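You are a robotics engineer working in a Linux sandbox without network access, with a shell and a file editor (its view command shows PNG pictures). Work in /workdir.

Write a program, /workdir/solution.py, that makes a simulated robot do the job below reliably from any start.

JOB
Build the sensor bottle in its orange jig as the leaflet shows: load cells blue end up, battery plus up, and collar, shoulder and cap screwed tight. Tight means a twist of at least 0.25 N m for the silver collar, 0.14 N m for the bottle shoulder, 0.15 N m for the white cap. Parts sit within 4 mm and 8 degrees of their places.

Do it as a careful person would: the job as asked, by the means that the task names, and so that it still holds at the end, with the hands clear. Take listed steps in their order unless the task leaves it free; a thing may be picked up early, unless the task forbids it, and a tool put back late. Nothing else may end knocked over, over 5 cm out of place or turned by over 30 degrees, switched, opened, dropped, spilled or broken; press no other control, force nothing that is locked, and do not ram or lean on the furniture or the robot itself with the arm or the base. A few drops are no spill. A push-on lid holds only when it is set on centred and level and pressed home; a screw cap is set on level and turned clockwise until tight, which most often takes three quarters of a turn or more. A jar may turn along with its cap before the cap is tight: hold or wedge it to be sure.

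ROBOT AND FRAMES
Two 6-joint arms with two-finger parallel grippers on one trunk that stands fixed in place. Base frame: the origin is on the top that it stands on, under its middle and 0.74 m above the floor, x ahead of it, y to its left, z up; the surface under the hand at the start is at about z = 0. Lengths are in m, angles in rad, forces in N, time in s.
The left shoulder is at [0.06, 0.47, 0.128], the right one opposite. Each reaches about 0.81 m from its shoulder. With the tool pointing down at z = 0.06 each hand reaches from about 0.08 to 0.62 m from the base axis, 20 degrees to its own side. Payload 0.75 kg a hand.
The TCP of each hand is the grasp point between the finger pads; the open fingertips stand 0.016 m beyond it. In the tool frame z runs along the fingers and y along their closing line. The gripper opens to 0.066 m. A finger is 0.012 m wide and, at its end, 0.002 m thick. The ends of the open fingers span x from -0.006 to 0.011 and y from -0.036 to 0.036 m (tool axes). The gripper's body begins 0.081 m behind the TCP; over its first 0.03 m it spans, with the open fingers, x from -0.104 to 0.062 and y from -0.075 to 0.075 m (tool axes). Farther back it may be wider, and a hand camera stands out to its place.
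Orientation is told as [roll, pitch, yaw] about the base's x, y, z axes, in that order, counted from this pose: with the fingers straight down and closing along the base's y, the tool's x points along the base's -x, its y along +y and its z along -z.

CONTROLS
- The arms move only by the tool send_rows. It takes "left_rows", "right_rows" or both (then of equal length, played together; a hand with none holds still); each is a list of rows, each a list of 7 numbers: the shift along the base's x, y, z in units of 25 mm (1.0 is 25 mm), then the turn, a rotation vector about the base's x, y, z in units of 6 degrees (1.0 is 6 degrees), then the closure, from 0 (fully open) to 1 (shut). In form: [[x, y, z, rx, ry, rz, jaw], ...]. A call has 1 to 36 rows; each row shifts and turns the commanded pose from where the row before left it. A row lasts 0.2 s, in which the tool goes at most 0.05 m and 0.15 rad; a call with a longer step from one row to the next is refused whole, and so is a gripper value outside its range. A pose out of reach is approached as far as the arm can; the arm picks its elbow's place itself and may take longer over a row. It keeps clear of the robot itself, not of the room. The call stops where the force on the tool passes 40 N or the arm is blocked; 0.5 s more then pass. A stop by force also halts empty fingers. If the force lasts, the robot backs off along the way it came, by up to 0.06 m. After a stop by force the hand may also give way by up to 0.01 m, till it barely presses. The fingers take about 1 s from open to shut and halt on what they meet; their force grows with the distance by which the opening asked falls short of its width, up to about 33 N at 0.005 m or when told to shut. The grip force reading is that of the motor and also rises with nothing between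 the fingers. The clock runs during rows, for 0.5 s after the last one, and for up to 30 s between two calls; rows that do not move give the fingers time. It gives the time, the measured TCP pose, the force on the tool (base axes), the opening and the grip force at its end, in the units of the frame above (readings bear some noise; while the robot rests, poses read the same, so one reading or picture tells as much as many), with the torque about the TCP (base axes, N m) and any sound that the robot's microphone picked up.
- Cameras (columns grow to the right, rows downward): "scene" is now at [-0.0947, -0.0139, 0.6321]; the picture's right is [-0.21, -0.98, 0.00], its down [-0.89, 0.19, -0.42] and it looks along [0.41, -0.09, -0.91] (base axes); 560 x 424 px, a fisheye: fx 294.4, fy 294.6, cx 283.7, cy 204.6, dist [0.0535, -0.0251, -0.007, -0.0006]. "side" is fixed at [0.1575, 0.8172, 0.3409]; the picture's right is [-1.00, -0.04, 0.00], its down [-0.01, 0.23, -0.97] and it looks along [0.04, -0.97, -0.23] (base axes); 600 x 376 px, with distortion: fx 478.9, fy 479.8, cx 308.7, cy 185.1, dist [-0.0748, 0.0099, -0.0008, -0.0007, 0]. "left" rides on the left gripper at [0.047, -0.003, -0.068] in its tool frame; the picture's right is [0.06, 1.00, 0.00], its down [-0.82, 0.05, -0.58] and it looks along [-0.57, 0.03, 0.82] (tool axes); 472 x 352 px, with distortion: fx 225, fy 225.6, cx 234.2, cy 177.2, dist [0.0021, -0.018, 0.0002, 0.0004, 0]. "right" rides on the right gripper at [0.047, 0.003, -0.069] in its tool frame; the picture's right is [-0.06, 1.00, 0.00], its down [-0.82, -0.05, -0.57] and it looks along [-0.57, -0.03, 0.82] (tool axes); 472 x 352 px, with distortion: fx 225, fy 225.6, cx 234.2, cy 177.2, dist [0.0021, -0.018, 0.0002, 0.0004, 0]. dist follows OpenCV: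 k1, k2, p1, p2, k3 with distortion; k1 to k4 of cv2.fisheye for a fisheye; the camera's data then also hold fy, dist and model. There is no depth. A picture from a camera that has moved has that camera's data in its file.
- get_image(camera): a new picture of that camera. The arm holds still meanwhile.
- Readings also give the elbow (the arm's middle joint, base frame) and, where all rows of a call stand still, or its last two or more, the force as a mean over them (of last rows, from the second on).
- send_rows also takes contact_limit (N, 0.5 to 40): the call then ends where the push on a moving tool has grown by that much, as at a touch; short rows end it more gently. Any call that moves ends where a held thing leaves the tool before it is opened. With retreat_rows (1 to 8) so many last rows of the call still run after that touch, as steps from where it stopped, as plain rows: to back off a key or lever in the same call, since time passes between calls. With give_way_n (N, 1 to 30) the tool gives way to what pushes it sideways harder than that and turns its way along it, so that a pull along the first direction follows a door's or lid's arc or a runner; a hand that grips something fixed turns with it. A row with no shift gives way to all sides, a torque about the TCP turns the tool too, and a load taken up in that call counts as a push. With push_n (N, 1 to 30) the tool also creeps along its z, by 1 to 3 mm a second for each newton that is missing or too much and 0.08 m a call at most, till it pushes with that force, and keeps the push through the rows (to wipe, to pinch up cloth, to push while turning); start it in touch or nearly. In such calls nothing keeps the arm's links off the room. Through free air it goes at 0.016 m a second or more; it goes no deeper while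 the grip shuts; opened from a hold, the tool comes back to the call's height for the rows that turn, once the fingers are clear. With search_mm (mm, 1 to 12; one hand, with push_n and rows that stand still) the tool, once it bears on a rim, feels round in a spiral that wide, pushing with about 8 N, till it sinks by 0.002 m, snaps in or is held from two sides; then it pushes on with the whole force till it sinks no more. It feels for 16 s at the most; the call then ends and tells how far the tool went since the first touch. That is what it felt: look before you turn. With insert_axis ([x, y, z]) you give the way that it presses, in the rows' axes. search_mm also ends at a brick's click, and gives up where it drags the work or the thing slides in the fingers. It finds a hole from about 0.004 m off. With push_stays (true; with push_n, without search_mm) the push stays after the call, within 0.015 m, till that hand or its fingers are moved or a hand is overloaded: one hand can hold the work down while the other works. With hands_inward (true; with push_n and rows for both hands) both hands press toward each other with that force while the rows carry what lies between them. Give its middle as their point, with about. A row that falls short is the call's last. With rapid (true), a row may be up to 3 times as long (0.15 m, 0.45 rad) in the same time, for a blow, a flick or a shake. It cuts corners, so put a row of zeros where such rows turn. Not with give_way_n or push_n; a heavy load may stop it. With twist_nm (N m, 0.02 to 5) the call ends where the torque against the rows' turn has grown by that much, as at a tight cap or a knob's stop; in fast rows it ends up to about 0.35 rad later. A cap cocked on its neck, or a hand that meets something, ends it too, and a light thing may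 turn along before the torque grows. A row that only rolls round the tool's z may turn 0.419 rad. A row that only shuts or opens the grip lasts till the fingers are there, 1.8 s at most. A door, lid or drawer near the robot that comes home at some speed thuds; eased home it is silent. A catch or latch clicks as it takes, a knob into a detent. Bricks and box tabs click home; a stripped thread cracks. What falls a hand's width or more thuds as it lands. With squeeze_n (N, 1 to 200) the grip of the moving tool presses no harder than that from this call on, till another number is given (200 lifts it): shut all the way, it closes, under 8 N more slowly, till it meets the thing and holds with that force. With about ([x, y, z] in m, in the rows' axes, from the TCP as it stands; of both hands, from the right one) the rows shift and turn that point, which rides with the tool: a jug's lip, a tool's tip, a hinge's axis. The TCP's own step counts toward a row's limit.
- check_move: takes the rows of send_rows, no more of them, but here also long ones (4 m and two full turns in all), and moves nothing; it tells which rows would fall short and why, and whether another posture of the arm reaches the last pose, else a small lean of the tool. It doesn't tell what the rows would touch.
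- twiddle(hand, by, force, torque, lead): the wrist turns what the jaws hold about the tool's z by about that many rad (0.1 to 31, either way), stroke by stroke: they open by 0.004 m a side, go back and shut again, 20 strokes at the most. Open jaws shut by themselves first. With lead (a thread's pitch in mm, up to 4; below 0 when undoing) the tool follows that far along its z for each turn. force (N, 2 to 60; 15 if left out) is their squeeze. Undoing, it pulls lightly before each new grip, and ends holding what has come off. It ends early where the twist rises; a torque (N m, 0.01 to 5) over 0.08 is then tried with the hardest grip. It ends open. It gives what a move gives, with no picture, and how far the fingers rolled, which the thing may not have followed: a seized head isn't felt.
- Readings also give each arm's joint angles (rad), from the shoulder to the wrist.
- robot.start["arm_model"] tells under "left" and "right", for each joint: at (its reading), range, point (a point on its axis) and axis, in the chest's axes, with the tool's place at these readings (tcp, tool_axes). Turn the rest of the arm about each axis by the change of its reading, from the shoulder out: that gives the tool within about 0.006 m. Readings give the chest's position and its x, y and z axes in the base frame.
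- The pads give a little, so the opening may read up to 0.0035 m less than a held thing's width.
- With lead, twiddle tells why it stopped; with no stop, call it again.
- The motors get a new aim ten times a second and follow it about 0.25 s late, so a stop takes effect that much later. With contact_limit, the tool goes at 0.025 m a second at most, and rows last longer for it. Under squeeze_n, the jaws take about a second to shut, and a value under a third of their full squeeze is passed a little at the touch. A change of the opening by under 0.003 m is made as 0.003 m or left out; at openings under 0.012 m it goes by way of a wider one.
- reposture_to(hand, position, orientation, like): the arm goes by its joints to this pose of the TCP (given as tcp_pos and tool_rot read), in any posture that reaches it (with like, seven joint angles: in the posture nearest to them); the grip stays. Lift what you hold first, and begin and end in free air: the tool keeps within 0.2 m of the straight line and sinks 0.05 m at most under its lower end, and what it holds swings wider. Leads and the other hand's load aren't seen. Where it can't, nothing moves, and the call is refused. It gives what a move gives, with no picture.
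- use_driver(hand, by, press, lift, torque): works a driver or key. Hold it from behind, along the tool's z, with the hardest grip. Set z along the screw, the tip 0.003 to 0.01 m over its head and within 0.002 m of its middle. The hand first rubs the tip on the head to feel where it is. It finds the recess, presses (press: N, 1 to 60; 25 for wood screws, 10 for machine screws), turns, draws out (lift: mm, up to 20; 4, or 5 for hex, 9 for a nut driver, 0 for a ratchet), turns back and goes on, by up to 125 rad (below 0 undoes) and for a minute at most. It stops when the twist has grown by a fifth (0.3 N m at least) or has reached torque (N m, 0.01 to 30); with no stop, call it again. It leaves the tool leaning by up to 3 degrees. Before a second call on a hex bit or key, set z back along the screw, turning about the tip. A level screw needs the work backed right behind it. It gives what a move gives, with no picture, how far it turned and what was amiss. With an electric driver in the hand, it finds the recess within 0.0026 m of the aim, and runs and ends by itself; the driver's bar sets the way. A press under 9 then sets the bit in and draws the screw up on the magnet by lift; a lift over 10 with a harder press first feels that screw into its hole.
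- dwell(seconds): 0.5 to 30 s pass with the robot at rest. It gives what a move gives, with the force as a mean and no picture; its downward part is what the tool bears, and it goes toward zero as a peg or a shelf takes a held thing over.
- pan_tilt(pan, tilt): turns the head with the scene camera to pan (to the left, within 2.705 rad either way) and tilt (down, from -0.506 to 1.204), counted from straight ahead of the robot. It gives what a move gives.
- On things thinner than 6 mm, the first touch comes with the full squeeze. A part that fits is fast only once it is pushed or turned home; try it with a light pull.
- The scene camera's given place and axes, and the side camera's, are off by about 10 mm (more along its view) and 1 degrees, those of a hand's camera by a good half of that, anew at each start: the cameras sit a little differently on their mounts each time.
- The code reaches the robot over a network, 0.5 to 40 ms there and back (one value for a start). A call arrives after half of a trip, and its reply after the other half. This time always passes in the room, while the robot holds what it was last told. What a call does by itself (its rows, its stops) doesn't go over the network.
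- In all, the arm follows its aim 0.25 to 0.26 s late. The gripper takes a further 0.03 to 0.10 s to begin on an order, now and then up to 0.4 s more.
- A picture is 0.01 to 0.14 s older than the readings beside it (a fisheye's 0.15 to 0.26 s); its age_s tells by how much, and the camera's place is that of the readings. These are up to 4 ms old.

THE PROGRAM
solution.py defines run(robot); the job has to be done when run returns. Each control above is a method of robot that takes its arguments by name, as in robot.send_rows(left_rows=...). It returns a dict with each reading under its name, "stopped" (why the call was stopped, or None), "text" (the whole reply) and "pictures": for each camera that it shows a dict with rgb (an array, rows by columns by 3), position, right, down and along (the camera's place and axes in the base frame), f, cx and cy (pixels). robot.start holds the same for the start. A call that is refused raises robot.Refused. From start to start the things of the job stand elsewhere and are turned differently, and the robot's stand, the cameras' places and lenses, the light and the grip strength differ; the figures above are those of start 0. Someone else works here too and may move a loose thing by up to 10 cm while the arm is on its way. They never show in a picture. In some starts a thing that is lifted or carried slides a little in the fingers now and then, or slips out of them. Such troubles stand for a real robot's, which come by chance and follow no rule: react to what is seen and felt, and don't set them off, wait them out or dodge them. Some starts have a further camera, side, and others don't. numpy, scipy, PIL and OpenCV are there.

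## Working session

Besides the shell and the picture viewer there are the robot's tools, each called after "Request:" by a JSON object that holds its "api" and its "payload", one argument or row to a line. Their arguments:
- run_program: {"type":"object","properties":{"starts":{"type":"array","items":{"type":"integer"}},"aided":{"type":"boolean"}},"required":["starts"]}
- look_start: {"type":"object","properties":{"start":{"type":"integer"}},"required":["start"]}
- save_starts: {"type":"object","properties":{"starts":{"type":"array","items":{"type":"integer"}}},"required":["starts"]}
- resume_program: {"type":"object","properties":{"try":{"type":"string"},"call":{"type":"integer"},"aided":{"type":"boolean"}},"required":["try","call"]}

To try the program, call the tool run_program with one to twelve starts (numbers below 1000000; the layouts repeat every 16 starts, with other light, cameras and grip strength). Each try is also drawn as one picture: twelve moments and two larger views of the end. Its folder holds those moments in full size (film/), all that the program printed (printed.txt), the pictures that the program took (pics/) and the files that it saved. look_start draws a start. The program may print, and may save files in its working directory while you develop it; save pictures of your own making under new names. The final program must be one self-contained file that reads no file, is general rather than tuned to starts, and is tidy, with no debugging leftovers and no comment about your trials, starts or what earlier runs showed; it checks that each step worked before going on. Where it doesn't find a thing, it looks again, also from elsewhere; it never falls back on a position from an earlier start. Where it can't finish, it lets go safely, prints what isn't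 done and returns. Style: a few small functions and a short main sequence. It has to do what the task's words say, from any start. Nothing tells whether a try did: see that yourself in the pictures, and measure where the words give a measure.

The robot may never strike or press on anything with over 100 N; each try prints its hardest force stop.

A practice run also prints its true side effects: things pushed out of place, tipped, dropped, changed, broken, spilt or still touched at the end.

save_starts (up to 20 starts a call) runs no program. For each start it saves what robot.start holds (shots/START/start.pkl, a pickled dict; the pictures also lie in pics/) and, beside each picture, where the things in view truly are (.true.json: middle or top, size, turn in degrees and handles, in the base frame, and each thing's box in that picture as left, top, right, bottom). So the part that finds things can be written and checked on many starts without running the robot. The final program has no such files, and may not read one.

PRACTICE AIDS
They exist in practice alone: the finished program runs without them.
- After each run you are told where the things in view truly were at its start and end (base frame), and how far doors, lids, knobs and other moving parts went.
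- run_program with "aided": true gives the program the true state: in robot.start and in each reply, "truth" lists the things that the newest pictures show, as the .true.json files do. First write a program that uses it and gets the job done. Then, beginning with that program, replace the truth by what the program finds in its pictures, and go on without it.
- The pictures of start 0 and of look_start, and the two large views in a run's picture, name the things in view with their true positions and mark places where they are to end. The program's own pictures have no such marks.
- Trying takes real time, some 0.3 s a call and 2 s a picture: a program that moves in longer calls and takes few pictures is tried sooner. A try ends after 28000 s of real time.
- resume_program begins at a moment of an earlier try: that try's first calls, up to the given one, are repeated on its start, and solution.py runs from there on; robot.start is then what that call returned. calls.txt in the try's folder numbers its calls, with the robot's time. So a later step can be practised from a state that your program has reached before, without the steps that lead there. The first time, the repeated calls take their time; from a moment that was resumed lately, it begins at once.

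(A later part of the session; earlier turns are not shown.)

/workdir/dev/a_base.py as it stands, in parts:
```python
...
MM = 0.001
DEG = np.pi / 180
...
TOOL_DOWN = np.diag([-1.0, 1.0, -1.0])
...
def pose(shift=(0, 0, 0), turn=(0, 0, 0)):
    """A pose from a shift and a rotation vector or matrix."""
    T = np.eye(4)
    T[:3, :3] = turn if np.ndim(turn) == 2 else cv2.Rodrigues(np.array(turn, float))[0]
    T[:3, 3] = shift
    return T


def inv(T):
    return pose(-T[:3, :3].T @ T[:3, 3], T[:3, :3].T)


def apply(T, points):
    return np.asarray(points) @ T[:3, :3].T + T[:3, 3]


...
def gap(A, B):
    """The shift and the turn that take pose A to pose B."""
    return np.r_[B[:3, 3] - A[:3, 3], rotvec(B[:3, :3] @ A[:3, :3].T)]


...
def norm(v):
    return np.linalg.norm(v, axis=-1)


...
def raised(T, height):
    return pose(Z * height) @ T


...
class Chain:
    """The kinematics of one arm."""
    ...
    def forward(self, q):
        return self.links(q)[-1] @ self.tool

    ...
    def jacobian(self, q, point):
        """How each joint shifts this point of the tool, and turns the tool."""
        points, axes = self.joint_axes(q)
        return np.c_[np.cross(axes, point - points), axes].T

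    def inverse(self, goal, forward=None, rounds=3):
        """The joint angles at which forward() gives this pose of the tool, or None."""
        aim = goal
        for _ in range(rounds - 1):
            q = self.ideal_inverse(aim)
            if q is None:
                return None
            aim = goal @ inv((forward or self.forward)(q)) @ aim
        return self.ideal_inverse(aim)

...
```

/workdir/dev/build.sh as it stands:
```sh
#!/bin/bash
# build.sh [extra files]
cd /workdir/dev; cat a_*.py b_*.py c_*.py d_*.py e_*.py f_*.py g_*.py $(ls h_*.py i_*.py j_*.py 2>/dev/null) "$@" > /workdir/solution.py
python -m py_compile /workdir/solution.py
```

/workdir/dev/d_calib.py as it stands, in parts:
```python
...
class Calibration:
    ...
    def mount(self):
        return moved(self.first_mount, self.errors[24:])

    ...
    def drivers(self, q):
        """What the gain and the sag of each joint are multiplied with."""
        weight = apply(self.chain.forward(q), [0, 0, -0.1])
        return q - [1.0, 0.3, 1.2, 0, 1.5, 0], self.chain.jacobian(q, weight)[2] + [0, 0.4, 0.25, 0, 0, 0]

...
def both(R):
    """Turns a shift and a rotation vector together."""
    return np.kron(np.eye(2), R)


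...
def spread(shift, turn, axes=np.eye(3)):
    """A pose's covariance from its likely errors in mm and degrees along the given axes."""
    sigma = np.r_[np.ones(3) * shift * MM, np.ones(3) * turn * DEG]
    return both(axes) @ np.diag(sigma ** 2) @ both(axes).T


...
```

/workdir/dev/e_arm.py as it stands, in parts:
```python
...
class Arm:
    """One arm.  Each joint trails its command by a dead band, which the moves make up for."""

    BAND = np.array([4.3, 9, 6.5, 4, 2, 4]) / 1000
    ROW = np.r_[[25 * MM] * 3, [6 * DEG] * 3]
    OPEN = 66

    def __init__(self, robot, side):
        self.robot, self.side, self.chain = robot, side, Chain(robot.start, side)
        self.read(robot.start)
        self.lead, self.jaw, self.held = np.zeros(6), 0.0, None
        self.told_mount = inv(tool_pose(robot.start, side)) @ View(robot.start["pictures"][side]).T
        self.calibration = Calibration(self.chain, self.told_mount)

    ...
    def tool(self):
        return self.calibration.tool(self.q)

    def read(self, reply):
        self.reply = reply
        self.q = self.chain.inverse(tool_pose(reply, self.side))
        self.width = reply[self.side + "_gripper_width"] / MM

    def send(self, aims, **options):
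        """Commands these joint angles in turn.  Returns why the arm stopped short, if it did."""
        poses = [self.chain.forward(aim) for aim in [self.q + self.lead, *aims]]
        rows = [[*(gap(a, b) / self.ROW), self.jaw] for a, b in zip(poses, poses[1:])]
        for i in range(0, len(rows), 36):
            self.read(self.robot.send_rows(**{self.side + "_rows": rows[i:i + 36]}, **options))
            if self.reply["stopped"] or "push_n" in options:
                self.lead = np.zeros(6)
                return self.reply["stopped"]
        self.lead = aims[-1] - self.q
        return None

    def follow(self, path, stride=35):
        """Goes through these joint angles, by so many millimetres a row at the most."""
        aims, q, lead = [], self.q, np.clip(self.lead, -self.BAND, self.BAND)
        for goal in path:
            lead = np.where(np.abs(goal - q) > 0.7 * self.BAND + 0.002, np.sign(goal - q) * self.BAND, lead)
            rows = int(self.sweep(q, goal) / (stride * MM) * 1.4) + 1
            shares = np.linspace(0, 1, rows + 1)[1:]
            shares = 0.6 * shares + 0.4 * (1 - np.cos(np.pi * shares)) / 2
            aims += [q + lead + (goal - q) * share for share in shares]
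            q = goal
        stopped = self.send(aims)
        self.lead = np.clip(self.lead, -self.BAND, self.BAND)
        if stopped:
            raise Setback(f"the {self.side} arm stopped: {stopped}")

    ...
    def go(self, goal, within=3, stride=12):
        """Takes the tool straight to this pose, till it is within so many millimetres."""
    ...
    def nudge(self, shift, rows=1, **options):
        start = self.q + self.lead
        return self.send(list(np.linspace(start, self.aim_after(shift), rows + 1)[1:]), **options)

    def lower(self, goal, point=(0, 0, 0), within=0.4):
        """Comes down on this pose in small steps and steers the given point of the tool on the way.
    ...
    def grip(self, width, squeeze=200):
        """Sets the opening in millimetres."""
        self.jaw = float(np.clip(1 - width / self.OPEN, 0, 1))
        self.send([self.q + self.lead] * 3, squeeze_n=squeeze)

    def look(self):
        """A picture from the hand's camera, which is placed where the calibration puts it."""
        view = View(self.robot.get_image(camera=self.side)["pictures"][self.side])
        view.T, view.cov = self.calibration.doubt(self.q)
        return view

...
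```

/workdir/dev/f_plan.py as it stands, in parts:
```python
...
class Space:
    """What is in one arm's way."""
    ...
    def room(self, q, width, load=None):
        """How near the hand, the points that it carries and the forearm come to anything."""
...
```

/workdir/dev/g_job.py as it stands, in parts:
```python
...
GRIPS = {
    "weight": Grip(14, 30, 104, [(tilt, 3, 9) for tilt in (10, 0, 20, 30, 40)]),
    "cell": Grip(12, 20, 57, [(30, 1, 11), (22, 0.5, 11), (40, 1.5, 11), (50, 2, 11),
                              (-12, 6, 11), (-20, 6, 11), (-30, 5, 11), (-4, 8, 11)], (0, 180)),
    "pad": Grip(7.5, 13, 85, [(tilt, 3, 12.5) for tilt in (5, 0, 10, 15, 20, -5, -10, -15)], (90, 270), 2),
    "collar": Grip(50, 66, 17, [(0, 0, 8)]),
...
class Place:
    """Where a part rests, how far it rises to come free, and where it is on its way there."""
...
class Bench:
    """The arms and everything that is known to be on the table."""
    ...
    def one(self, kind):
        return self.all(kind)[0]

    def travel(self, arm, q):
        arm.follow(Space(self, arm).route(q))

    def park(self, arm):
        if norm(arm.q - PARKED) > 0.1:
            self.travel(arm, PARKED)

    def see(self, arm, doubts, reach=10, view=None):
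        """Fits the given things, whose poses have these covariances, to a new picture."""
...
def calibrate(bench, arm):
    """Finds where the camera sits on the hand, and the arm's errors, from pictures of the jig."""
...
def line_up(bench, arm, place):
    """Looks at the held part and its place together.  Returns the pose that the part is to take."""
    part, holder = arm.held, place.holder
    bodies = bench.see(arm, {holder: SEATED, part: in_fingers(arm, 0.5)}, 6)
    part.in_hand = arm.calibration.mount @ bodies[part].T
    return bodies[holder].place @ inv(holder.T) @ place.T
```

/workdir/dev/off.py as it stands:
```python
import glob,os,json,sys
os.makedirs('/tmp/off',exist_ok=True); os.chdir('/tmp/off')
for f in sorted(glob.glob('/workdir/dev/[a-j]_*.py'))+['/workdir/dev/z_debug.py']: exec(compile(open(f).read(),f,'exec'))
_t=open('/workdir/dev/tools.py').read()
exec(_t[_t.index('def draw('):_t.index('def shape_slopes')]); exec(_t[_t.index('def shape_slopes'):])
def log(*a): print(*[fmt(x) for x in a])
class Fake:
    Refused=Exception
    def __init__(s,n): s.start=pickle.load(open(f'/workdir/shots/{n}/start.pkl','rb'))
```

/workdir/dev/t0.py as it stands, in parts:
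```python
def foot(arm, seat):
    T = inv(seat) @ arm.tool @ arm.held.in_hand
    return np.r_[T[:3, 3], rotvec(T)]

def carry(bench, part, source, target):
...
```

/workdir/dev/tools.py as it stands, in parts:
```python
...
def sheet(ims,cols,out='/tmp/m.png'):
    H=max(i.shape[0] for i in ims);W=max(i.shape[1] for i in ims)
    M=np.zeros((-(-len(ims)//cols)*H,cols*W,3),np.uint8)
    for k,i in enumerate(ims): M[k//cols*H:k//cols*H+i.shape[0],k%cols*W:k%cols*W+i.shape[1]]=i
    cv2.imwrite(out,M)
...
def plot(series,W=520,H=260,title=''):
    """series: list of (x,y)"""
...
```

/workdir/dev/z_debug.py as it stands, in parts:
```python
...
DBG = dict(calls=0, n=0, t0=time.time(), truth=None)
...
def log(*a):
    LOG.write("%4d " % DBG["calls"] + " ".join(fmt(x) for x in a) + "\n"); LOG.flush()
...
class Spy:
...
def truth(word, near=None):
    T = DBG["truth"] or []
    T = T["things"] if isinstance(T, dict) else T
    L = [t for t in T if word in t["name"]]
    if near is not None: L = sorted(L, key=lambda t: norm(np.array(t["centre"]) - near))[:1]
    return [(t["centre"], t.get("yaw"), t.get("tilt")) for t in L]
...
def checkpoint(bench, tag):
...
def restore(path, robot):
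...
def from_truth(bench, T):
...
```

View /tmp/m.png

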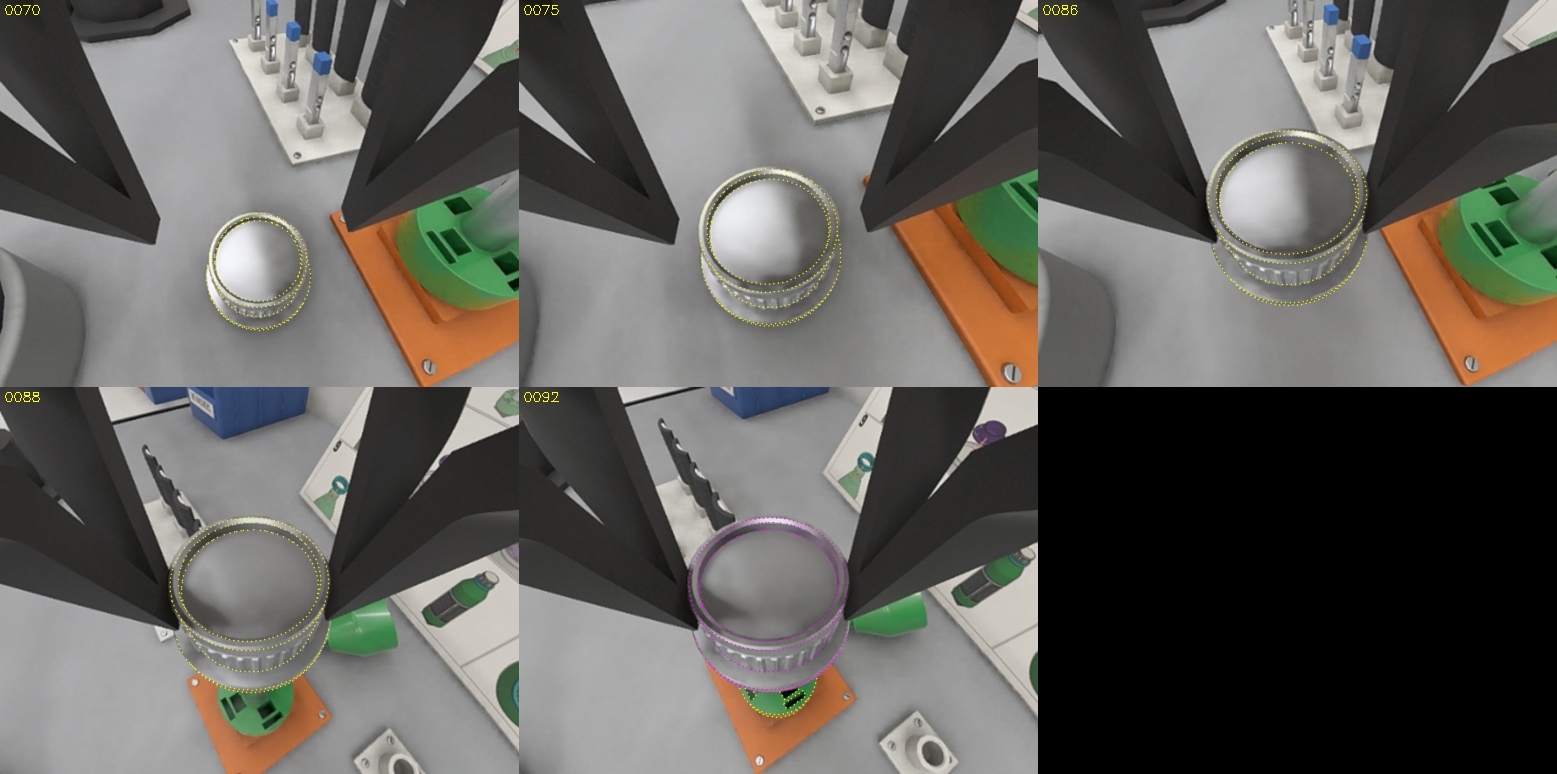

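```bash
cd /workdir/dev; cat > t4.py <<'EOF'

def brief(r):
    return [l for l in r["text"].split("\n") if not l.startswith(("left_", "right_", "chest", "head", "clock"))]

def roll(arm, angle, step=0.12, **kw):
    start = arm.q + arm.lead
    n = int(abs(angle) / step) + 1
    lead = arm.lead.copy()
    stopped = arm.send([start + np.eye(6)[5] * angle * (i + 1) / n for i in range(n)], **kw)
    return stopped

def run(robot):
    robot = Spy(robot)
    bench = restore("/workdir/runs/021_start0/state_collar_on.pkl", robot)
    frame, collar = bench.one("frame"), bench.one("collar")
    arm = bench.arms[1]
    axis = arm.tool @ collar.in_hand
    arm.nudge(Z * 0.008, 3)
    arm.grip(62)
    arm.held = None
    collar.T = raised(frame.T, 0.1225)
    roll(arm, -150 * DEG - arm.q[5])
    R = arm.tool[:3, :3]
    arm.go(raised(arm.tool, 0.012), 2)
    collar.T = bench.see(arm, {collar: spread(2, 1)}, 6)[collar].place
    grasp = min(GRIPS["collar"].families[0][1], key=lambda g: norm(gap(arm.tool, collar.T @ g)[3:]))
    log("lowered", arm.lower(collar.T @ grasp) / MM, arm.q[5] / DEG)
    arm.grip(0)
    log("held", apply(inv(arm.tool), collar.T[:3, 3]) / MM, arm.width, arm.reply["right_finger_force"])
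    checkpoint(bench, "collar_regrip")
    while arm.q[5] + arm.lead[5] < 150 * DEG:
        roll(arm, 20 * DEG)
        log("q6 %.1f lag %.2f" % (arm.q[5] / DEG, arm.lead[5] / DEG), arm.reply["right_wrist_torque"], arm.reply["right_force"], (arm.tool[:3, 3] - collar.T[:3, 3]) / MM, brief(arm.reply))
        if arm.lead[5] > 5 * DEG: break
    arm.look(); log(truth("collar"), truth("frame"))
    checkpoint(bench, "collar_turned")
EOF
./build.sh z_debug.py t0.py t4.py
```

```text
(no output)
```

Request:
{"api": "resume_program", "payload": {
  "try": "021_start0",
  "call": 106,
  "aided": true
}}

```text
start 0: the program ran to its end; ended at 217 s after 38 calls; force stops 0; side effects: sb collar is still touched; picture: runs/022_start0/film.png
truly, at the start (base frame, m): load cell middle [0.225, 0.277, 0.038], turned 0.0 degrees; black grip pad middle [0.281, 0.277, 0.051], turned 180.0 degrees; load cell middle [0.225, 0.222, 0.038], turned 0.0 degrees; black grip pad middle [0.281, 0.222, 0.051], turned 180.0 degrees; load cell middle [0.225, 0.167, 0.038], turned 0.0 degrees; black grip pad middle [0.281, 0.167, 0.051], turned 180.0 degrees; load cell middle [0.225, 0.112, 0.038], turned 0.0 degrees; black grip pad middle [0.281, 0.112, 0.051], turned 180.0 degrees; brass weight middle [0.32, -0.125, 0.062], turned -90.0 degrees; purple sensor board middle [0.304, -0.31, 0.007], turned -175.0 degrees; yellow battery middle [0.205, -0.256, 0.011], turned 74.0 degrees; teal light ring middle [0.118, -0.112, 0.005], turned 55.0 degrees; silver collar middle [0.147, 0.007, 0.015], turned 7.0 degrees; bottle shoulder middle [0.362, -0.014, 0.025], turned 66.0 degrees; white cap middle [0.192, -0.125, 0.009], turned -129.0 degrees; bottle frame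 middle [0.255, -0.02, 0.066], turned -90.0 degrees
truly, at the end (base frame, m): load cell middle [0.225, 0.277, 0.038], turned 0.0 degrees; black grip pad middle [0.281, 0.277, 0.051], turned 180.0 degrees; load cell middle [0.225, 0.222, 0.038], turned 0.0 degrees; black grip pad middle [0.281, 0.222, 0.051], turned 180.0 degrees; load cell middle [0.225, 0.167, 0.038], turned 0.0 degrees; black grip pad middle [0.281, 0.167, 0.051], turned 180.0 degrees; load cell middle [0.225, 0.112, 0.038], turned 0.0 degrees; black grip pad middle [0.281, 0.112, 0.051], turned 180.0 degrees; brass weight middle [0.257, -0.02, 0.082], turned -56.0 degrees; purple sensor board middle [0.304, -0.31, 0.007], turned -175.0 degrees; yellow battery middle [0.205, -0.256, 0.011], turned 74.0 degrees; teal light ring middle [0.118, -0.112, 0.005], turned 55.0 degrees; silver collar middle [0.258, -0.02, 0.136], turned 54.0 degrees; bottle shoulder middle [0.362, -0.014, 0.025], turned 66.0 degrees; white cap middle [0.192, -0.125, 0.009], turned -129.0 degrees; bottle frame middle [0.256, -0.02, 0.067], turned -90.0 degrees
```

```bash
cd /workdir; cut -c1-300 runs/022_start0/log.txt
```

```text
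 114 see collar [[-0.1  0.8  1.2] mm [-0.2  1.2  0. ] deg] 0.72/421
 127 lowered [-0.6 -0.7  1.4] -144.88
 128 held [-0.6 -0.4 23.6] 51.00 32.90
 128 === checkpoint collar_regrip real 50 s
 129 q6 -125.0 lag 0.29 [0.16, 0.22, 0.1] [1.3, 3.8, -0.3] [ 1.4  0.5 23.6] ["right joints allow a turn about the tool's z of: [5.236, -0.873]"]
 130 q6 -104.7 lag 0.03 [0.68, -0.08, 0.06] [-3.7, -9.0, -1.5] [-0.2  0.6 24.5] ["right joints allow a turn about the tool's z of: [4.887, -1.222]"]
 131 q6 -84.5 lag -0.22 [0.44, -0.09, 0.1] [-1.2, -3.4, 0.5] [ 1.   0.3 24.9] ["right joints allow a turn about the tool's z of: [4.538, -1.571]"]
 132 q6 -64.5 lag -0.14 [0.61, -0.35, 0.1] [-2.4, -6.9, -2.0] [ 1.8 -0.4 25.1] ["right joints allow a turn about the tool's z of: [4.189, -1.92]"]
 133 q6 -44.5 lag -0.14 [0.4, -0.25, 0.11] [-3.0, -8.9, -0.6] [ 2.1 -2.1 25.1] ["right joints allow a turn about the tool's z of: [3.84, -2.269]"]
 134 q6 -24.7 lag 0.01 [0.15, -0.18, 0.14] [-4.5, -8.7, 0.2] [ 1.8 -2.1 24.9] ["right joints allow a turn about the tool's z of: [3.491, -2.618]"]
 135 q6 -4.8 lag 0.09 [0.2, -0.17, 0.09] [-4.9, -10.7, -0.4] [-0.4 -2.  24.6] ["right joints allow a turn about the tool's z of: [3.142, -2.967]"]
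 136 q6 14.7 lag 0.62 [0.2, -0.15, 0.15] [-5.0, -11.5, -1.0] [-2.  -1.2 24.8] ["right joints allow a turn about the tool's z of: [2.793, -3.316]"]
 137 q6 34.5 lag 0.80 [0.19, 0.06, 0.13] [-4.0, -5.9, 0.1] [-4.1  0.1 24.5] ["right joints allow a turn about the tool's z of: [2.443, -3.665]"]
 138 q6 54.3 lag 1.01 [0.5, 0.04, 0.14] [-5.4, -7.8, -2.0] [-6.1  2.1 24.4] ["right joints allow a turn about the tool's z of: [2.094, -4.014]"]
 139 q6 74.1 lag 1.27 [0.31, 0.02, 0.16] [1.7, 8.1, 0.3] [-5.6  5.  24.1] ["right joints allow a turn about the tool's z of: [1.745, -4.363]"]
 140 q6 94.0 lag 1.32 [0.55, -0.16, 0.09] [4.0, 10.7, 0.0] [-0.8  4.5 22.3] ["right joints allow a turn about the tool's z of: [1.396, -4.712]"]
 141 q6 113.6 lag 1.75 [0.33, -0.25, 0.15] [6.3, 12.8, 0.7] [ 2.3  2.8 22.1] ["right joints allow a turn about the tool's z of: [1.047, -5.061]"]
 142 q6 133.8 lag 1.51 [0.37, -0.3, 0.11] [4.7, 8.6, 0.5] [ 3.8  1.7 22.1] ["right joints allow a turn about the tool's z of: [0.698, -5.411]"]
 143 q6 153.7 lag 1.62 [0.09, -0.15, 0.09] [6.5, 11.3, 1.6] [ 4.1  0.4 21.4] ["right joints allow a turn about the tool's z of: [0.349, -5.76]"]
 144 [([0.258, -0.02, 0.136], 54.0, 2)] [([0.256, -0.02, 0.067], -90.0, 2)]
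 144 === checkpoint collar_turned real 74 s
```

```bash
cd /workdir; cat > /tmp/q.py <<'EOF'
exec(open('/workdir/dev/off.py').read())
np.set_printoptions(precision=2)
for n in (0,1,2):
  for side in ('left','right'):
    c=Chain(Fake(n).start,side)
    print(side,apply(inv(c.tool),c.points[5])/MM,c.axes[5]@c.tool[:3,:3]*1000, apply(inv(c.tool),c.points[4])/MM)
b=restore('/workdir/runs/022_start0/state_collar_regrip.pkl',Fake(0))
a=b.arms[1]
print(a.lead/DEG,a.q/DEG,a.calibration.errors[:6]/DEG,a.calibration.errors[24:27]/MM,a.calibration.mount[:3,3]/MM)
print(a.reply['text'])
b=restore('/workdir/runs/022_start0/state_collar_turned.pkl',Fake(0))
a=b.arms[1]
print(a.lead/DEG,a.q/DEG)
print(a.reply['text'])
EOF
python /tmp/q.py | cut -c1-200 | grep -v "^left_\|^chest\|^head"; ls runs/022_start0/pics | tail -3
```

```text
left [  0.05  -0.04 -94.92] [   -0.82     0.02 -1000.  ] [  -0.07   -0.04 -199.74]
right [  0.03  -0.08 -95.02] [   0.76    0.   1000.  ] [  -0.12   -0.04 -199.76]
left [ -0.01  -0.02 -95.02] [   -0.82     0.02 -1000.  ] [  -0.09    0.02 -199.74]
right [  0.01   0.06 -94.93] [   0.83    0.   1000.  ] [  -0.07    0.03 -199.76]
left [  0.01  -0.   -95.01] [   -0.8      0.04 -1000.  ] [  -0.02   -0.05 -199.73]
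right [ -0.04  -0.   -95.02] [   0.8    0.  1000. ] [  -0.09   -0.   -199.74]
[ 0.15  0.43 -0.3   0.08  0.19  0.25] [  66.45   27.14   65.94    1.87   85.2  -144.93] [ 0.15  0.84 -1.06 -0.9   2.51  1.3 ] [-1.82  2.16  0.77] [ 44.34  -2.23 -67.8 ]
clock: 199.7
right_tcp_pos: [0.2519, -0.0135, 0.1521]
right_tool_rot: [-0.044, 0.005, -2.597]
right_force: [-0.1, 0.9, 0.0]
right_mean force: [1.29, 3.16, 0.62]
right_wrist_torque: [0.14, -0.11, -0.08]
right_gripper_width: 0.051
right_finger_force: 32.9
right_joint angles: [1.161, 0.473, 0.0, 1.154, 0.031, 1.487, -2.529]
right_elbow: [0.136, -0.2959, 0.3679]
right joints allow a turn about the tool's z of: [5.585, -0.524]
[ 1.08 -0.79  1.23 -1.5  -1.2   1.62] [ 65.52  28.35  64.4    3.45  86.59 153.71]
clock: 217.0
right_tcp_pos: [0.255, -0.0131, 0.1499]
right_tool_rot: [-0.049, 0.036, -1.544]
right_force: [6.5, 11.3, 1.6]
right_wrist_torque: [0.09, -0.15, 0.09]
right_gripper_width: 0.051
right_finger_force: 32.8
right_joint angles: [1.143, 0.494, 0.0, 1.126, 0.059, 1.51, 2.684]
right_elbow: [0.141, -0.293, 0.3641]
right joints allow a turn about the tool's z of: [0.349, -5.76]
140_right.png
172_right.json
172_right.png
```

```bash
cd /workdir/dev; cat > /tmp/q.py <<'EOF'
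exec(open('/workdir/dev/off.py').read())
np.set_printoptions(precision=4)
for n in range(16):
    s=Fake(n).start
    print(n,*[np.array(s[k]) for k in ('left_tcp_pos','left_tool_rot','right_tcp_pos','right_tool_rot')])
EOF
python /tmp/q.py
python - <<'EOF'
s=open('e_arm.py').read()
s=s.replace('''        self.told_mount = inv(''','''        self.droop = self.chain.inverse(pose(robot.start[side + "_tcp_pos"] + Z * 0.01, TOOL_DOWN)) - self.q
        self.told_mount = inv(''')
s=s.replace("poses = [self.chain.forward(aim) for aim in","poses = [self.chain.forward(aim + self.droop) for aim in")
s=s.replace('''        self.lead = np.clip(self.lead, -self.BAND, self.BAND)
        if stopped''','''        lead = np.clip(self.lead, -self.BAND, self.BAND)
        self.droop, self.lead = self.droop + self.lead - lead, lead
        if stopped''')
open('e_arm.py','w').write(s)
EOF
cat > t4.py <<'EOF'

def roll(arm, angle, step=0.12, **kw):
    start = arm.q + arm.lead
    n = int(abs(angle) / step) + 1
    return arm.send([start + np.eye(6)[5] * angle * (i + 1) / n for i in range(n)], **kw)

def run(robot):
    robot = Spy(robot)
    bench = Bench(robot)
    from_truth(bench, DBG["truth"])
    rng = np.random.default_rng(1); D = []
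    for arm in bench.arms: bench.park(arm)
    for arm in bench.arms:
        n = 0
        while n < 25:
            q = np.array([rng.uniform(0.3, 1.4), rng.uniform(-0.4, 0.9), rng.uniform(0.6, 2.2), rng.uniform(-.5, .5), rng.uniform(0.7, 2), rng.uniform(-2.5, 2.5)])
            T = arm.chain.forward(q)
            if not 0.2 < T[2, 3] < 0.32 or T[2, 2] > -0.7 or Space(bench, arm).room(q, 66) < 0.03: continue
            n += 1
            bench.travel(arm, q)
            D.append((arm.side, q, arm.q, arm.lead + arm.droop, None))
            for sign in (1, -1):
                arm.follow([arm.q + sign * 0.04])
                D.append((arm.side, None, arm.q, arm.lead + arm.droop, sign))
        arm.go(pose([0.2, 0.03 * np.sign(arm.chain.shoulder[1]), 0.24], TOOL_DOWN))
        arm.follow([np.r_[arm.q[:5], -2.6]])
        for i in range(6):
            roll(arm, 50 * DEG)
            log(arm.side, arm.q / DEG * 10, arm.tool[:3, 3] / MM, arm.reply[arm.side + "_wrist_torque"])
        bench.park(arm)
    pickle.dump(D, open("D.pkl", "wb"))
EOF
./build.sh z_debug.py t0.py t4.py
```

```text
0 [0.3577 0.2162 0.2357] [ 0.014  0.014 -0.003] [ 0.3486 -0.0508  0.2335] [-0.019  0.014  0.005]
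1 [0.3004 0.1875 0.2986] [ 0.016  0.014 -0.004] [ 0.2866 -0.0234  0.2335] [-0.021  0.012  0.007]
2 [0.3027 0.3875 0.2806] [0.005 0.016 0.   ] [ 0.3947 -0.4699  0.2024] [ 0.     0.019 -0.005]
3 [0.3333 0.1174 0.2631] [ 0.017  0.014 -0.007] [ 0.2745 -0.0869  0.2868] [-0.018  0.011  0.007]
4 [0.3239 0.1404 0.2355] [ 0.016  0.012 -0.005] [ 0.3215 -0.1433  0.235 ] [-0.018  0.016  0.007]
5 [0.419  0.3357 0.236 ] [ 0.009  0.019 -0.002] [ 0.2858 -0.0252  0.2335] [-0.021  0.012  0.009]
6 [0.2837 0.0551 0.2773] [ 0.02   0.01  -0.007] [ 0.3554 -0.219   0.2357] [-0.014  0.016  0.003]
7 [0.354  0.2224 0.236 ] [ 0.014  0.015 -0.004] [ 0.3338 -0.1123  0.2636] [-0.016  0.014  0.011]
8 [0.32   0.1503 0.2355] [ 0.016  0.012 -0.005] [ 0.3304 -0.121   0.2349] [-0.017  0.014  0.007]
9 [0.3297 0.1276 0.265 ] [ 0.017  0.014 -0.005] [ 0.337  -0.1005  0.2348] [-0.018  0.014  0.007]
10 [0.2827 0.3093 0.3371] [ 0.01   0.014 -0.001] [ 0.3944 -0.47    0.2019] [ 0.002  0.019 -0.005]
11 [0.3219 0.145  0.2356] [ 0.016  0.014 -0.005] [ 0.3362 -0.1044  0.2345] [-0.016  0.014  0.01 ]
12 [0.3108 0.4855 0.2578] [-0.002  0.018  0.   ] [ 0.3949 -0.4699  0.2022] [-0.002  0.019  0.007]
13 [0.3163 0.1575 0.2734] [ 0.016  0.014 -0.007] [ 0.2754 -0.0839  0.2841] [-0.017  0.009  0.005]
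14 [0.3911 0.3899 0.2915] [0.005 0.019 0.   ] [ 0.2873 -0.0055  0.2335] [-0.021  0.012  0.009]
15 [0.337  0.292  0.2364] [ 0.012  0.017 -0.004] [ 0.2859 -0.0282  0.234 ] [-0.021  0.012  0.008]
```

Request:
{"api": "run_program", "payload": {
  "starts": [0,5],
  "aided": true
}}

```text
start 0: the program ran to its end; ended at 457 s after 181 calls; force stops 0; side effects: none; picture: runs/023_start0/film.png
truly, at the start (base frame, m): load cell middle [0.225, 0.277, 0.038], turned 0.0 degrees; black grip pad middle [0.281, 0.277, 0.051], turned 180.0 degrees; load cell middle [0.225, 0.222, 0.038], turned 0.0 degrees; black grip pad middle [0.281, 0.222, 0.051], turned 180.0 degrees; load cell middle [0.225, 0.167, 0.038], turned 0.0 degrees; black grip pad middle [0.281, 0.167, 0.051], turned 180.0 degrees; load cell middle [0.225, 0.112, 0.038], turned 0.0 degrees; black grip pad middle [0.281, 0.112, 0.051], turned 180.0 degrees; brass weight middle [0.32, -0.125, 0.062], turned -90.0 degrees; purple sensor board middle [0.304, -0.31, 0.007], turned -175.0 degrees; yellow battery middle [0.205, -0.256, 0.011], turned 74.0 degrees; teal light ring middle [0.118, -0.112, 0.005], turned 55.0 degrees; silver collar middle [0.147, 0.007, 0.015], turned 7.0 degrees; bottle shoulder middle [0.362, -0.014, 0.025], turned 66.0 degrees; white cap middle [0.192, -0.125, 0.009], turned -129.0 degrees; bottle frame middle [0.255, -0.02, 0.066], turned -90.0 degrees
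truly, at the end (base frame, m): load cell middle [0.225, 0.277, 0.038], turned 0.0 degrees; black grip pad middle [0.281, 0.277, 0.051], turned 180.0 degrees; load cell middle [0.225, 0.222, 0.038], turned 0.0 degrees; black grip pad middle [0.281, 0.222, 0.051], turned 180.0 degrees; load cell middle [0.225, 0.167, 0.038], turned 0.0 degrees; black grip pad middle [0.281, 0.167, 0.051], turned 180.0 degrees; load cell middle [0.225, 0.112, 0.038], turned 0.0 degrees; black grip pad middle [0.281, 0.112, 0.051], turned 180.0 degrees; brass weight middle [0.32, -0.125, 0.062], turned -90.0 degrees; purple sensor board middle [0.304, -0.31, 0.007], turned -175.0 degrees; yellow battery middle [0.205, -0.256, 0.011], turned 74.0 degrees; teal light ring middle [0.118, -0.112, 0.005], turned 55.0 degrees; silver collar middle [0.147, 0.007, 0.015], turned 7.0 degrees; bottle shoulder middle [0.362, -0.014, 0.025], turned 66.0 degrees; white cap middle [0.192, -0.125, 0.009], turned -129.0 degrees; oscilloscope scale knob middle [0.509, -0.545, 0.115], turned to 0.0 degrees (shut 0.0, open 270.0)
truly, parts that move: oscilloscope scale knob turns from 0 (shut) to 270 (open) degrees: 0 at the start, 0 to 0 on the way, 0 at the end

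start 5: the program ran to its end; ended at 462 s after 182 calls; force stops 0; side effects: none; picture: runs/023_start5/film.png
truly, at the start (base frame, m): load cell middle [0.225, 0.227, 0.038], turned 0.0 degrees; black grip pad middle [0.281, 0.227, 0.051], turned 180.0 degrees; load cell middle [0.225, 0.172, 0.038], turned 0.0 degrees; black grip pad middle [0.281, 0.172, 0.051], turned 180.0 degrees; load cell middle [0.225, 0.117, 0.038], turned 0.0 degrees; black grip pad middle [0.281, 0.117, 0.051], turned 180.0 degrees; load cell middle [0.225, 0.062, 0.038], turned 0.0 degrees; black grip pad middle [0.281, 0.062, 0.051], turned 180.0 degrees; brass weight middle [0.32, -0.175, 0.062], turned -90.0 degrees; purple sensor board middle [0.137, -0.079, 0.007], turned -81.0 degrees; yellow battery middle [0.273, -0.333, 0.011], turned -31.0 degrees; teal light ring middle [0.181, -0.358, 0.005], turned -13.0 degrees; silver collar middle [0.381, 0.089, 0.015], turned -173.0 degrees; bottle shoulder middle [0.233, -0.234, 0.025], turned -112.0 degrees; white cap middle [0.148, -0.213, 0.009], turned 43.0 degrees; bottle frame middle [0.255, -0.07, 0.066], turned -90.0 degrees
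truly, at the end (base frame, m): load cell middle [0.225, 0.227, 0.038], turned 0.0 degrees; black grip pad middle [0.281, 0.227, 0.051], turned 180.0 degrees; load cell middle [0.225, 0.172, 0.038], turned 0.0 degrees; black grip pad middle [0.281, 0.172, 0.051], turned 180.0 degrees; load cell middle [0.225, 0.117, 0.038], turned 0.0 degrees; black grip pad middle [0.281, 0.117, 0.051], turned 180.0 degrees; load cell middle [0.225, 0.062, 0.038], turned 0.0 degrees; black grip pad middle [0.281, 0.062, 0.051], turned 180.0 degrees; brass weight middle [0.32, -0.175, 0.062], turned -90.0 degrees; purple sensor board middle [0.137, -0.079, 0.007], turned -81.0 degrees; yellow battery middle [0.273, -0.333, 0.011], turned -31.0 degrees; teal light ring middle [0.181, -0.358, 0.005], turned -13.0 degrees; silver collar middle [0.381, 0.089, 0.015], turned -173.0 degrees; bottle shoulder middle [0.233, -0.234, 0.025], turned -112.0 degrees; white cap middle [0.148, -0.213, 0.009], turned 43.0 degrees; oscilloscope scale knob middle [0.509, -0.595, 0.115], turned to 0.0 degrees (shut 0.0, open 270.0)
truly, parts that move: oscilloscope scale knob turns from 0 (shut) to 270 (open) degrees: 0 at the start, 0 to 0 on the way, 0 at the end; oscilloscope power button slides from 0 (shut) to 2 (open) mm: -0 at the start, -0 to -0 on the way, -0 at the end
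```

```bash
cd /workdir; ls -d runs/02[3-9]*; cut -c1-300 runs/023_start0/log.txt
```

```text
runs/023_start0
runs/023_start5
  84 left [[719799.  226670.9 560401.3] mm [   245.7  58215.7 -57221.6] deg] [201.9  28.5 240.9] [-0.07, -0.06, -0.07]
  85 left [[719696.2 227298.1 561352.8] mm [   257.4  58036.7 -28534.5] deg] [202.3  27.5 239.9] [-0.1, -0.01, -0.06]
  86 left [[719935.4 225980.4 565171.9] mm [   -0.1 57832.7   187.2] deg] [203.7  27.9 239. ] [0.1, 0.06, -0.09]
  87 left [[719600.5 226587.3 565386.2] mm [   60.3 57934.7 28969.5] deg] [203.5  28.5 238.4] [-0.07, 0.0, -0.09]
  88 left [[719855.  225742.1 564186.3] mm [   -7.1 57876.2 57531.9] deg] [203.8  28.2 239.7] [0.09, 0.07, -0.02]
  89 left [[719581.4 226622.5 562613.7] mm [   58.8 58143.8 86254.1] deg] [203.2  29.2 239.8] [-0.1, -0.03, -0.05]
 175 right [[724952.3 213489.  578288.1] mm [   302.6  57817.9 -57078.8] deg] [196.2 -31.9 242.3] [0.09, -0.07, 0.03]
 176 right [[724593.9 213559.6 579154.4] mm [   302.2  57546.4 -28508. ] deg] [196.9 -30.5 241.8] [0.07, 0.01, 0.07]
 177 right [[724793.8 213885.1 578830. ] mm [  231.5 57638.6   182.5] deg] [197.1 -30.9 241.7] [0.12, -0.05, 0.08]
 178 right [[724493.6 212350.8 580831.5] mm [  248.5 57635.1 28795.1] deg] [197.1 -31.7 241.9] [-0.07, 0.03, 0.06]
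 179 right [[725132.4 211657.2 580152.7] mm [  109.  57677.5 57760.3] deg] [197.4 -32.1 242.8] [-0.07, -0.03, 0.08]
 180 right [[724939.7 212129.8 578250. ] mm [  127.3 57889.3 86412.1] deg] [197.2 -32.9 243.4] [0.08, -0.04, 0.05]
```

```bash
cd /workdir; cat > /tmp/q.py <<'EOF'
exec(open('/workdir/dev/off.py').read())
np.set_printoptions(precision=1)
ims=[]
for n in (0,5):
  D=pickle.load(open(f'/workdir/runs/023_start{n}/D.pkl','rb'))
  for side in ('left','right'):
    c=Chain(Fake(n).start,side)
    E=[d for d in D if d[0]==side and d[4] is not None]
    Q=np.array([d[2] for d in E]); Lg=np.array([d[3] for d in E])*1000; S=np.array([d[4] for d in E])
    lev=np.array([c.jacobian(q,apply(c.forward(q),[0,0,-0.1]))[2] for q in Q])
    J=np.array([np.linalg.inv(c.jacobian(q,c.forward(q)[:3,3]))[:,:3] for q in Q])
    # joint fit: per-joint lever gain, per-joint band, shared position offset
    A=[];b=[]
    for i in range(len(Q)):
        for j in range(6):
            r=np.zeros(6*3+3); r[j]=lev[i,j]; r[6+j]=S[i]; r[12+j]=(j==1); r[18:]=J[i,j]; A.append(r); b.append(Lg[i,j])
    A=np.array(A);b=np.array(b); x=np.linalg.solve(A.T@A+1e-6*np.eye(21),A.T@b); res=(b-A@x).reshape(-1,6)
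    print(n,side,'gain',x[:6],'band',x[6:12],'const',x[13],'offset',x[18:],'res',res.std(0), 'raw sd',((Lg[::2]+Lg[1::2])/2).std(0))
    if n==0 and side=='left':
        for j in range(6): ims.append(plot([(np.arange(25),Lg[::2,j]),(np.arange(25),Lg[1::2,j]),(np.arange(25),res[::2,j])],400,200,title=str(j)))
sheet(ims,3)
EOF
python /tmp/q.py
```

```text
0 left gain [  0.   44.8  26.4  66.5  66.7 344.6] band [3.5 9.3 8.  3.5 3.  4.4] const 2.4217617787972814 offset [ 0.7 -1.6  2.9] res [2.3 4.  4.6 3.7 4.1 3.8] raw sd [2.3 4.4 8.6 3.6 5.6 4.7]
0 right gain [   0.    60.8   32.5   98.2   67.2 2475.3] band [ 3.1 10.7  7.5  3.3  3.7  4.3] const 10.5141663860652 offset [-0.6  1.  -2.2] res [2.5 3.6 5.3 3.  3.5 4. ] raw sd [2.2 5.7 4.5 3.9 3.7 4.4]
5 left gain [  0.   53.1  34.   81.3  54.5 -54.3] band [4.6 9.4 8.1 3.1 3.3 4.4] const 6.662618339270966 offset [0.5 0.1 2.5] res [2.2 3.3 3.9 2.5 3.6 3.8] raw sd [1.7 4.7 5.  3.  3.2 3.9]
5 right gain [   0.    48.1   26.3   91.7   55.  -297.4] band [ 4.8 10.8  8.7  2.3  3.5  5.2] const 2.7241789168614177 offset [-0.2  1.9 -1.5] res [2.2 3.3 4.1 3.  3.3 3. ] raw sd [2.  4.2 3.6 3.4 2.9 2.8]
```

```bash
cd /workdir/dev; python - <<'EOF'
s=open('a_base.py').read()
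s=s.replace('''    def inverse(self, goal, forward=None''','''    def levers(self, q):
        """The lever by which the hand's weight works on each joint."""
        return self.jacobian(q, apply(self.forward(q), [0, 0, -0.1]))[2]

    def inverse(self, goal, forward=None''')
open('a_base.py','w').write(s)
s=open('d_calib.py').read()
s=s.replace('''        weight = apply(self.chain.forward(q), [0, 0, -0.1])
        return q - [1.0, 0.3, 1.2, 0, 1.5, 0], self.chain.jacobian(q, weight)[2] + [0, 0.4, 0.25, 0, 0, 0]''','''        return q - [1.0, 0.3, 1.2, 0, 1.5, 0], self.chain.levers(q) + [0, 0.4, 0.25, 0, 0, 0]''')
open('d_calib.py','w').write(s)
s=open('e_arm.py').read()
s=s.replace('''    """One arm.  Each joint trails its command by a dead band, which the moves make up for."""

    BAND = np.array([4.3, 9, 6.5, 4, 2, 4]) / 1000
''','''    """One arm.  Each joint sags and trails its command by a dead band; the moves make up for both."""

    SAG = np.array([0, 39, 30, 80, 60, 0]) / 1000
    BAND = np.array([4, 10, 8, 3, 3.3, 4.4]) / 1000
''')
s=s.replace('''        self.lead, self.jaw, self.held = np.zeros(6), 0.0, None
        self.droop = self.chain.inverse(pose(robot.start[side + "_tcp_pos"] + Z * 0.01, TOOL_DOWN)) - self.q
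''','''        command = self.command(self.q)
        self.lead = self.chain.inverse(pose(command[:3, 3], TOOL_DOWN)) - self.chain.inverse(command)
        self.jaw, self.held = 0.0, None
''')
s=s.replace('''    def send(self, aims''','''    def command(self, aim):
        """The pose to command so that the arm, sagging, comes to these joint angles."""
        return self.chain.forward(aim + self.SAG * self.chain.levers(aim))

    def send(self, aims''')
s=s.replace("poses = [self.chain.forward(aim + self.droop) for aim in","poses = [self.command(aim) for aim in")
s=s.replace('''        stopped = self.send(aims)
        lead = np.clip(self.lead, -self.BAND, self.BAND)
        self.droop, self.lead = self.droop + self.lead - lead, lead
        if stopped:''','''        stopped = self.send(aims)
        if stopped:''')
open('e_arm.py','w').write(s)
EOF
sed -n 1,75p e_arm.py | grep -n "lead"
cat > t4.py <<'EOF'

def brief(r):
    return [l for l in r["text"].split("\n") if not l.startswith(("left_", "right", "chest", "head", "clock"))]

def roll(arm, angle, step=0.12, **kw):
    start = arm.q + arm.lead
    n = int(abs(angle) / step) + 1
    return arm.send([start + np.eye(6)[5] * angle * (i + 1) / n for i in range(n)], **kw)

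def run(robot):
    robot = Spy(robot)
    bench = Bench(robot)
    from_truth(bench, DBG["truth"])
    for arm in bench.arms: bench.park(arm)
    for arm in bench.arms: calibrate(bench, arm)
    checkpoint(bench, "calibrated")
    frame, collar = bench.one("frame"), bench.one("collar")
    target = Place(raised(frame.T, 0.1225), 0.016, holder=frame)
    arm = carry(bench, collar, Place(collar.T, 0.03), target)
    arm.go(raised(target.T, target.depth + 0.011) @ inv(collar.in_hand), 2)
    seat = line_up(bench, arm, target)
    log("in hand", collar.in_hand[:3, 3] / MM, truth("collar"), truth("frame"))
    arm.lower(raised(seat, 0.006) @ inv(collar.in_hand), collar.in_hand[:3, 3])
    log(foot(arm, seat))
    arm.nudge(-Z * 0.012, 8)
    log(foot(arm, seat))
    checkpoint(bench, "collar_on")
    for stroke in range(3):
        while arm.q[5] + arm.lead[5] < 150 * DEG and arm.lead[5] < 3 * DEG:
            roll(arm, 10 * DEG)
            log("q6 %.1f lag %.2f" % (arm.q[5] / DEG, arm.lead[5] / DEG), arm.reply["right_wrist_torque"], arm.reply["right_force"], foot(arm, seat)[:3] / MM, brief(arm.reply))
        arm.look(); log(truth("collar"), truth("frame"))
        checkpoint(bench, "collar_turned%d" % stroke)
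        if arm.lead[5] >= 3 * DEG: break
        arm.nudge(Z * 0.004, 2)
        arm.grip(60)
        roll(arm, -155 * DEG - arm.q[5], 0.3)
        arm.grip(0)
        arm.nudge(-Z * 0.004, 2)
EOF
./build.sh z_debug.py t0.py t4.py
```

```text
21:        self.lead = self.chain.inverse(pose(command[:3, 3], TOOL_DOWN)) - self.chain.inverse(command)
41:        poses = [self.command(aim) for aim in [self.q + self.lead, *aims]]
46:                self.lead = np.zeros(6)
48:        self.lead = aims[-1] - self.q
53:        aims, q, lead = [], self.q, np.clip(self.lead, -self.BAND, self.BAND)
55:            lead = np.where(np.abs(goal - q) > 0.7 * self.BAND + 0.002, np.sign(goal - q) * self.BAND, lead)
59:            aims += [q + lead + (goal - q) * share for share in shares]
```

Request:
{"api": "run_program", "payload": {
  "starts": [0],
  "aided": true
}}

```text
start 0: the program ran to its end; ended at 235 s after 156 calls; force stops 0; side effects: sb collar is still touched; picture: runs/024_start0/film.png
truly, at the start (base frame, m): load cell middle [0.225, 0.277, 0.038], turned 0.0 degrees; black grip pad middle [0.281, 0.277, 0.051], turned 180.0 degrees; load cell middle [0.225, 0.222, 0.038], turned 0.0 degrees; black grip pad middle [0.281, 0.222, 0.051], turned 180.0 degrees; load cell middle [0.225, 0.167, 0.038], turned 0.0 degrees; black grip pad middle [0.281, 0.167, 0.051], turned 180.0 degrees; load cell middle [0.225, 0.112, 0.038], turned 0.0 degrees; black grip pad middle [0.281, 0.112, 0.051], turned 180.0 degrees; brass weight middle [0.32, -0.125, 0.062], turned -90.0 degrees; purple sensor board middle [0.304, -0.31, 0.007], turned -175.0 degrees; yellow battery middle [0.205, -0.256, 0.011], turned 74.0 degrees; teal light ring middle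 [0.118, -0.112, 0.005], turned 55.0 degrees; silver collar middle [0.147, 0.007, 0.015], turned 7.0 degrees; bottle shoulder middle [0.362, -0.014, 0.025], turned 66.0 degrees; white cap middle [0.192, -0.125, 0.009], turned -129.0 degrees; bottle frame middle [0.255, -0.02, 0.066], turned -90.0 degrees
truly, at the end (base frame, m): load cell middle [0.225, 0.277, 0.038], turned 0.0 degrees; black grip pad middle [0.281, 0.277, 0.051], turned 180.0 degrees; load cell middle [0.225, 0.222, 0.038], turned 0.0 degrees; black grip pad middle [0.281, 0.222, 0.051], turned 180.0 degrees; load cell middle [0.225, 0.167, 0.038], turned 0.0 degrees; black grip pad middle [0.281, 0.167, 0.051], turned 180.0 degrees; load cell middle [0.225, 0.112, 0.038], turned 0.0 degrees; black grip pad middle [0.281, 0.112, 0.051], turned 180.0 degrees; brass weight middle [0.32, -0.125, 0.062], turned -90.0 degrees; purple sensor board middle [0.304, -0.31, 0.007], turned -175.0 degrees; yellow battery middle [0.205, -0.256, 0.011], turned 74.0 degrees; teal light ring middle [0.118, -0.112, 0.005], turned 55.0 degrees; silver collar middle [0.256, -0.021, 0.133], turned -60.0 degrees; bottle shoulder middle [0.362, -0.014, 0.025], turned 66.0 degrees; white cap middle [0.192, -0.125, 0.009], turned -129.0 degrees; bottle frame middle [0.255, -0.021, 0.066], turned -91.0 degrees
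truly, parts that move: oscilloscope scale knob turns from 0 (shut) to 270 (open) degrees: 0 at the start, 0 to 0 on the way, 0 at the end
```

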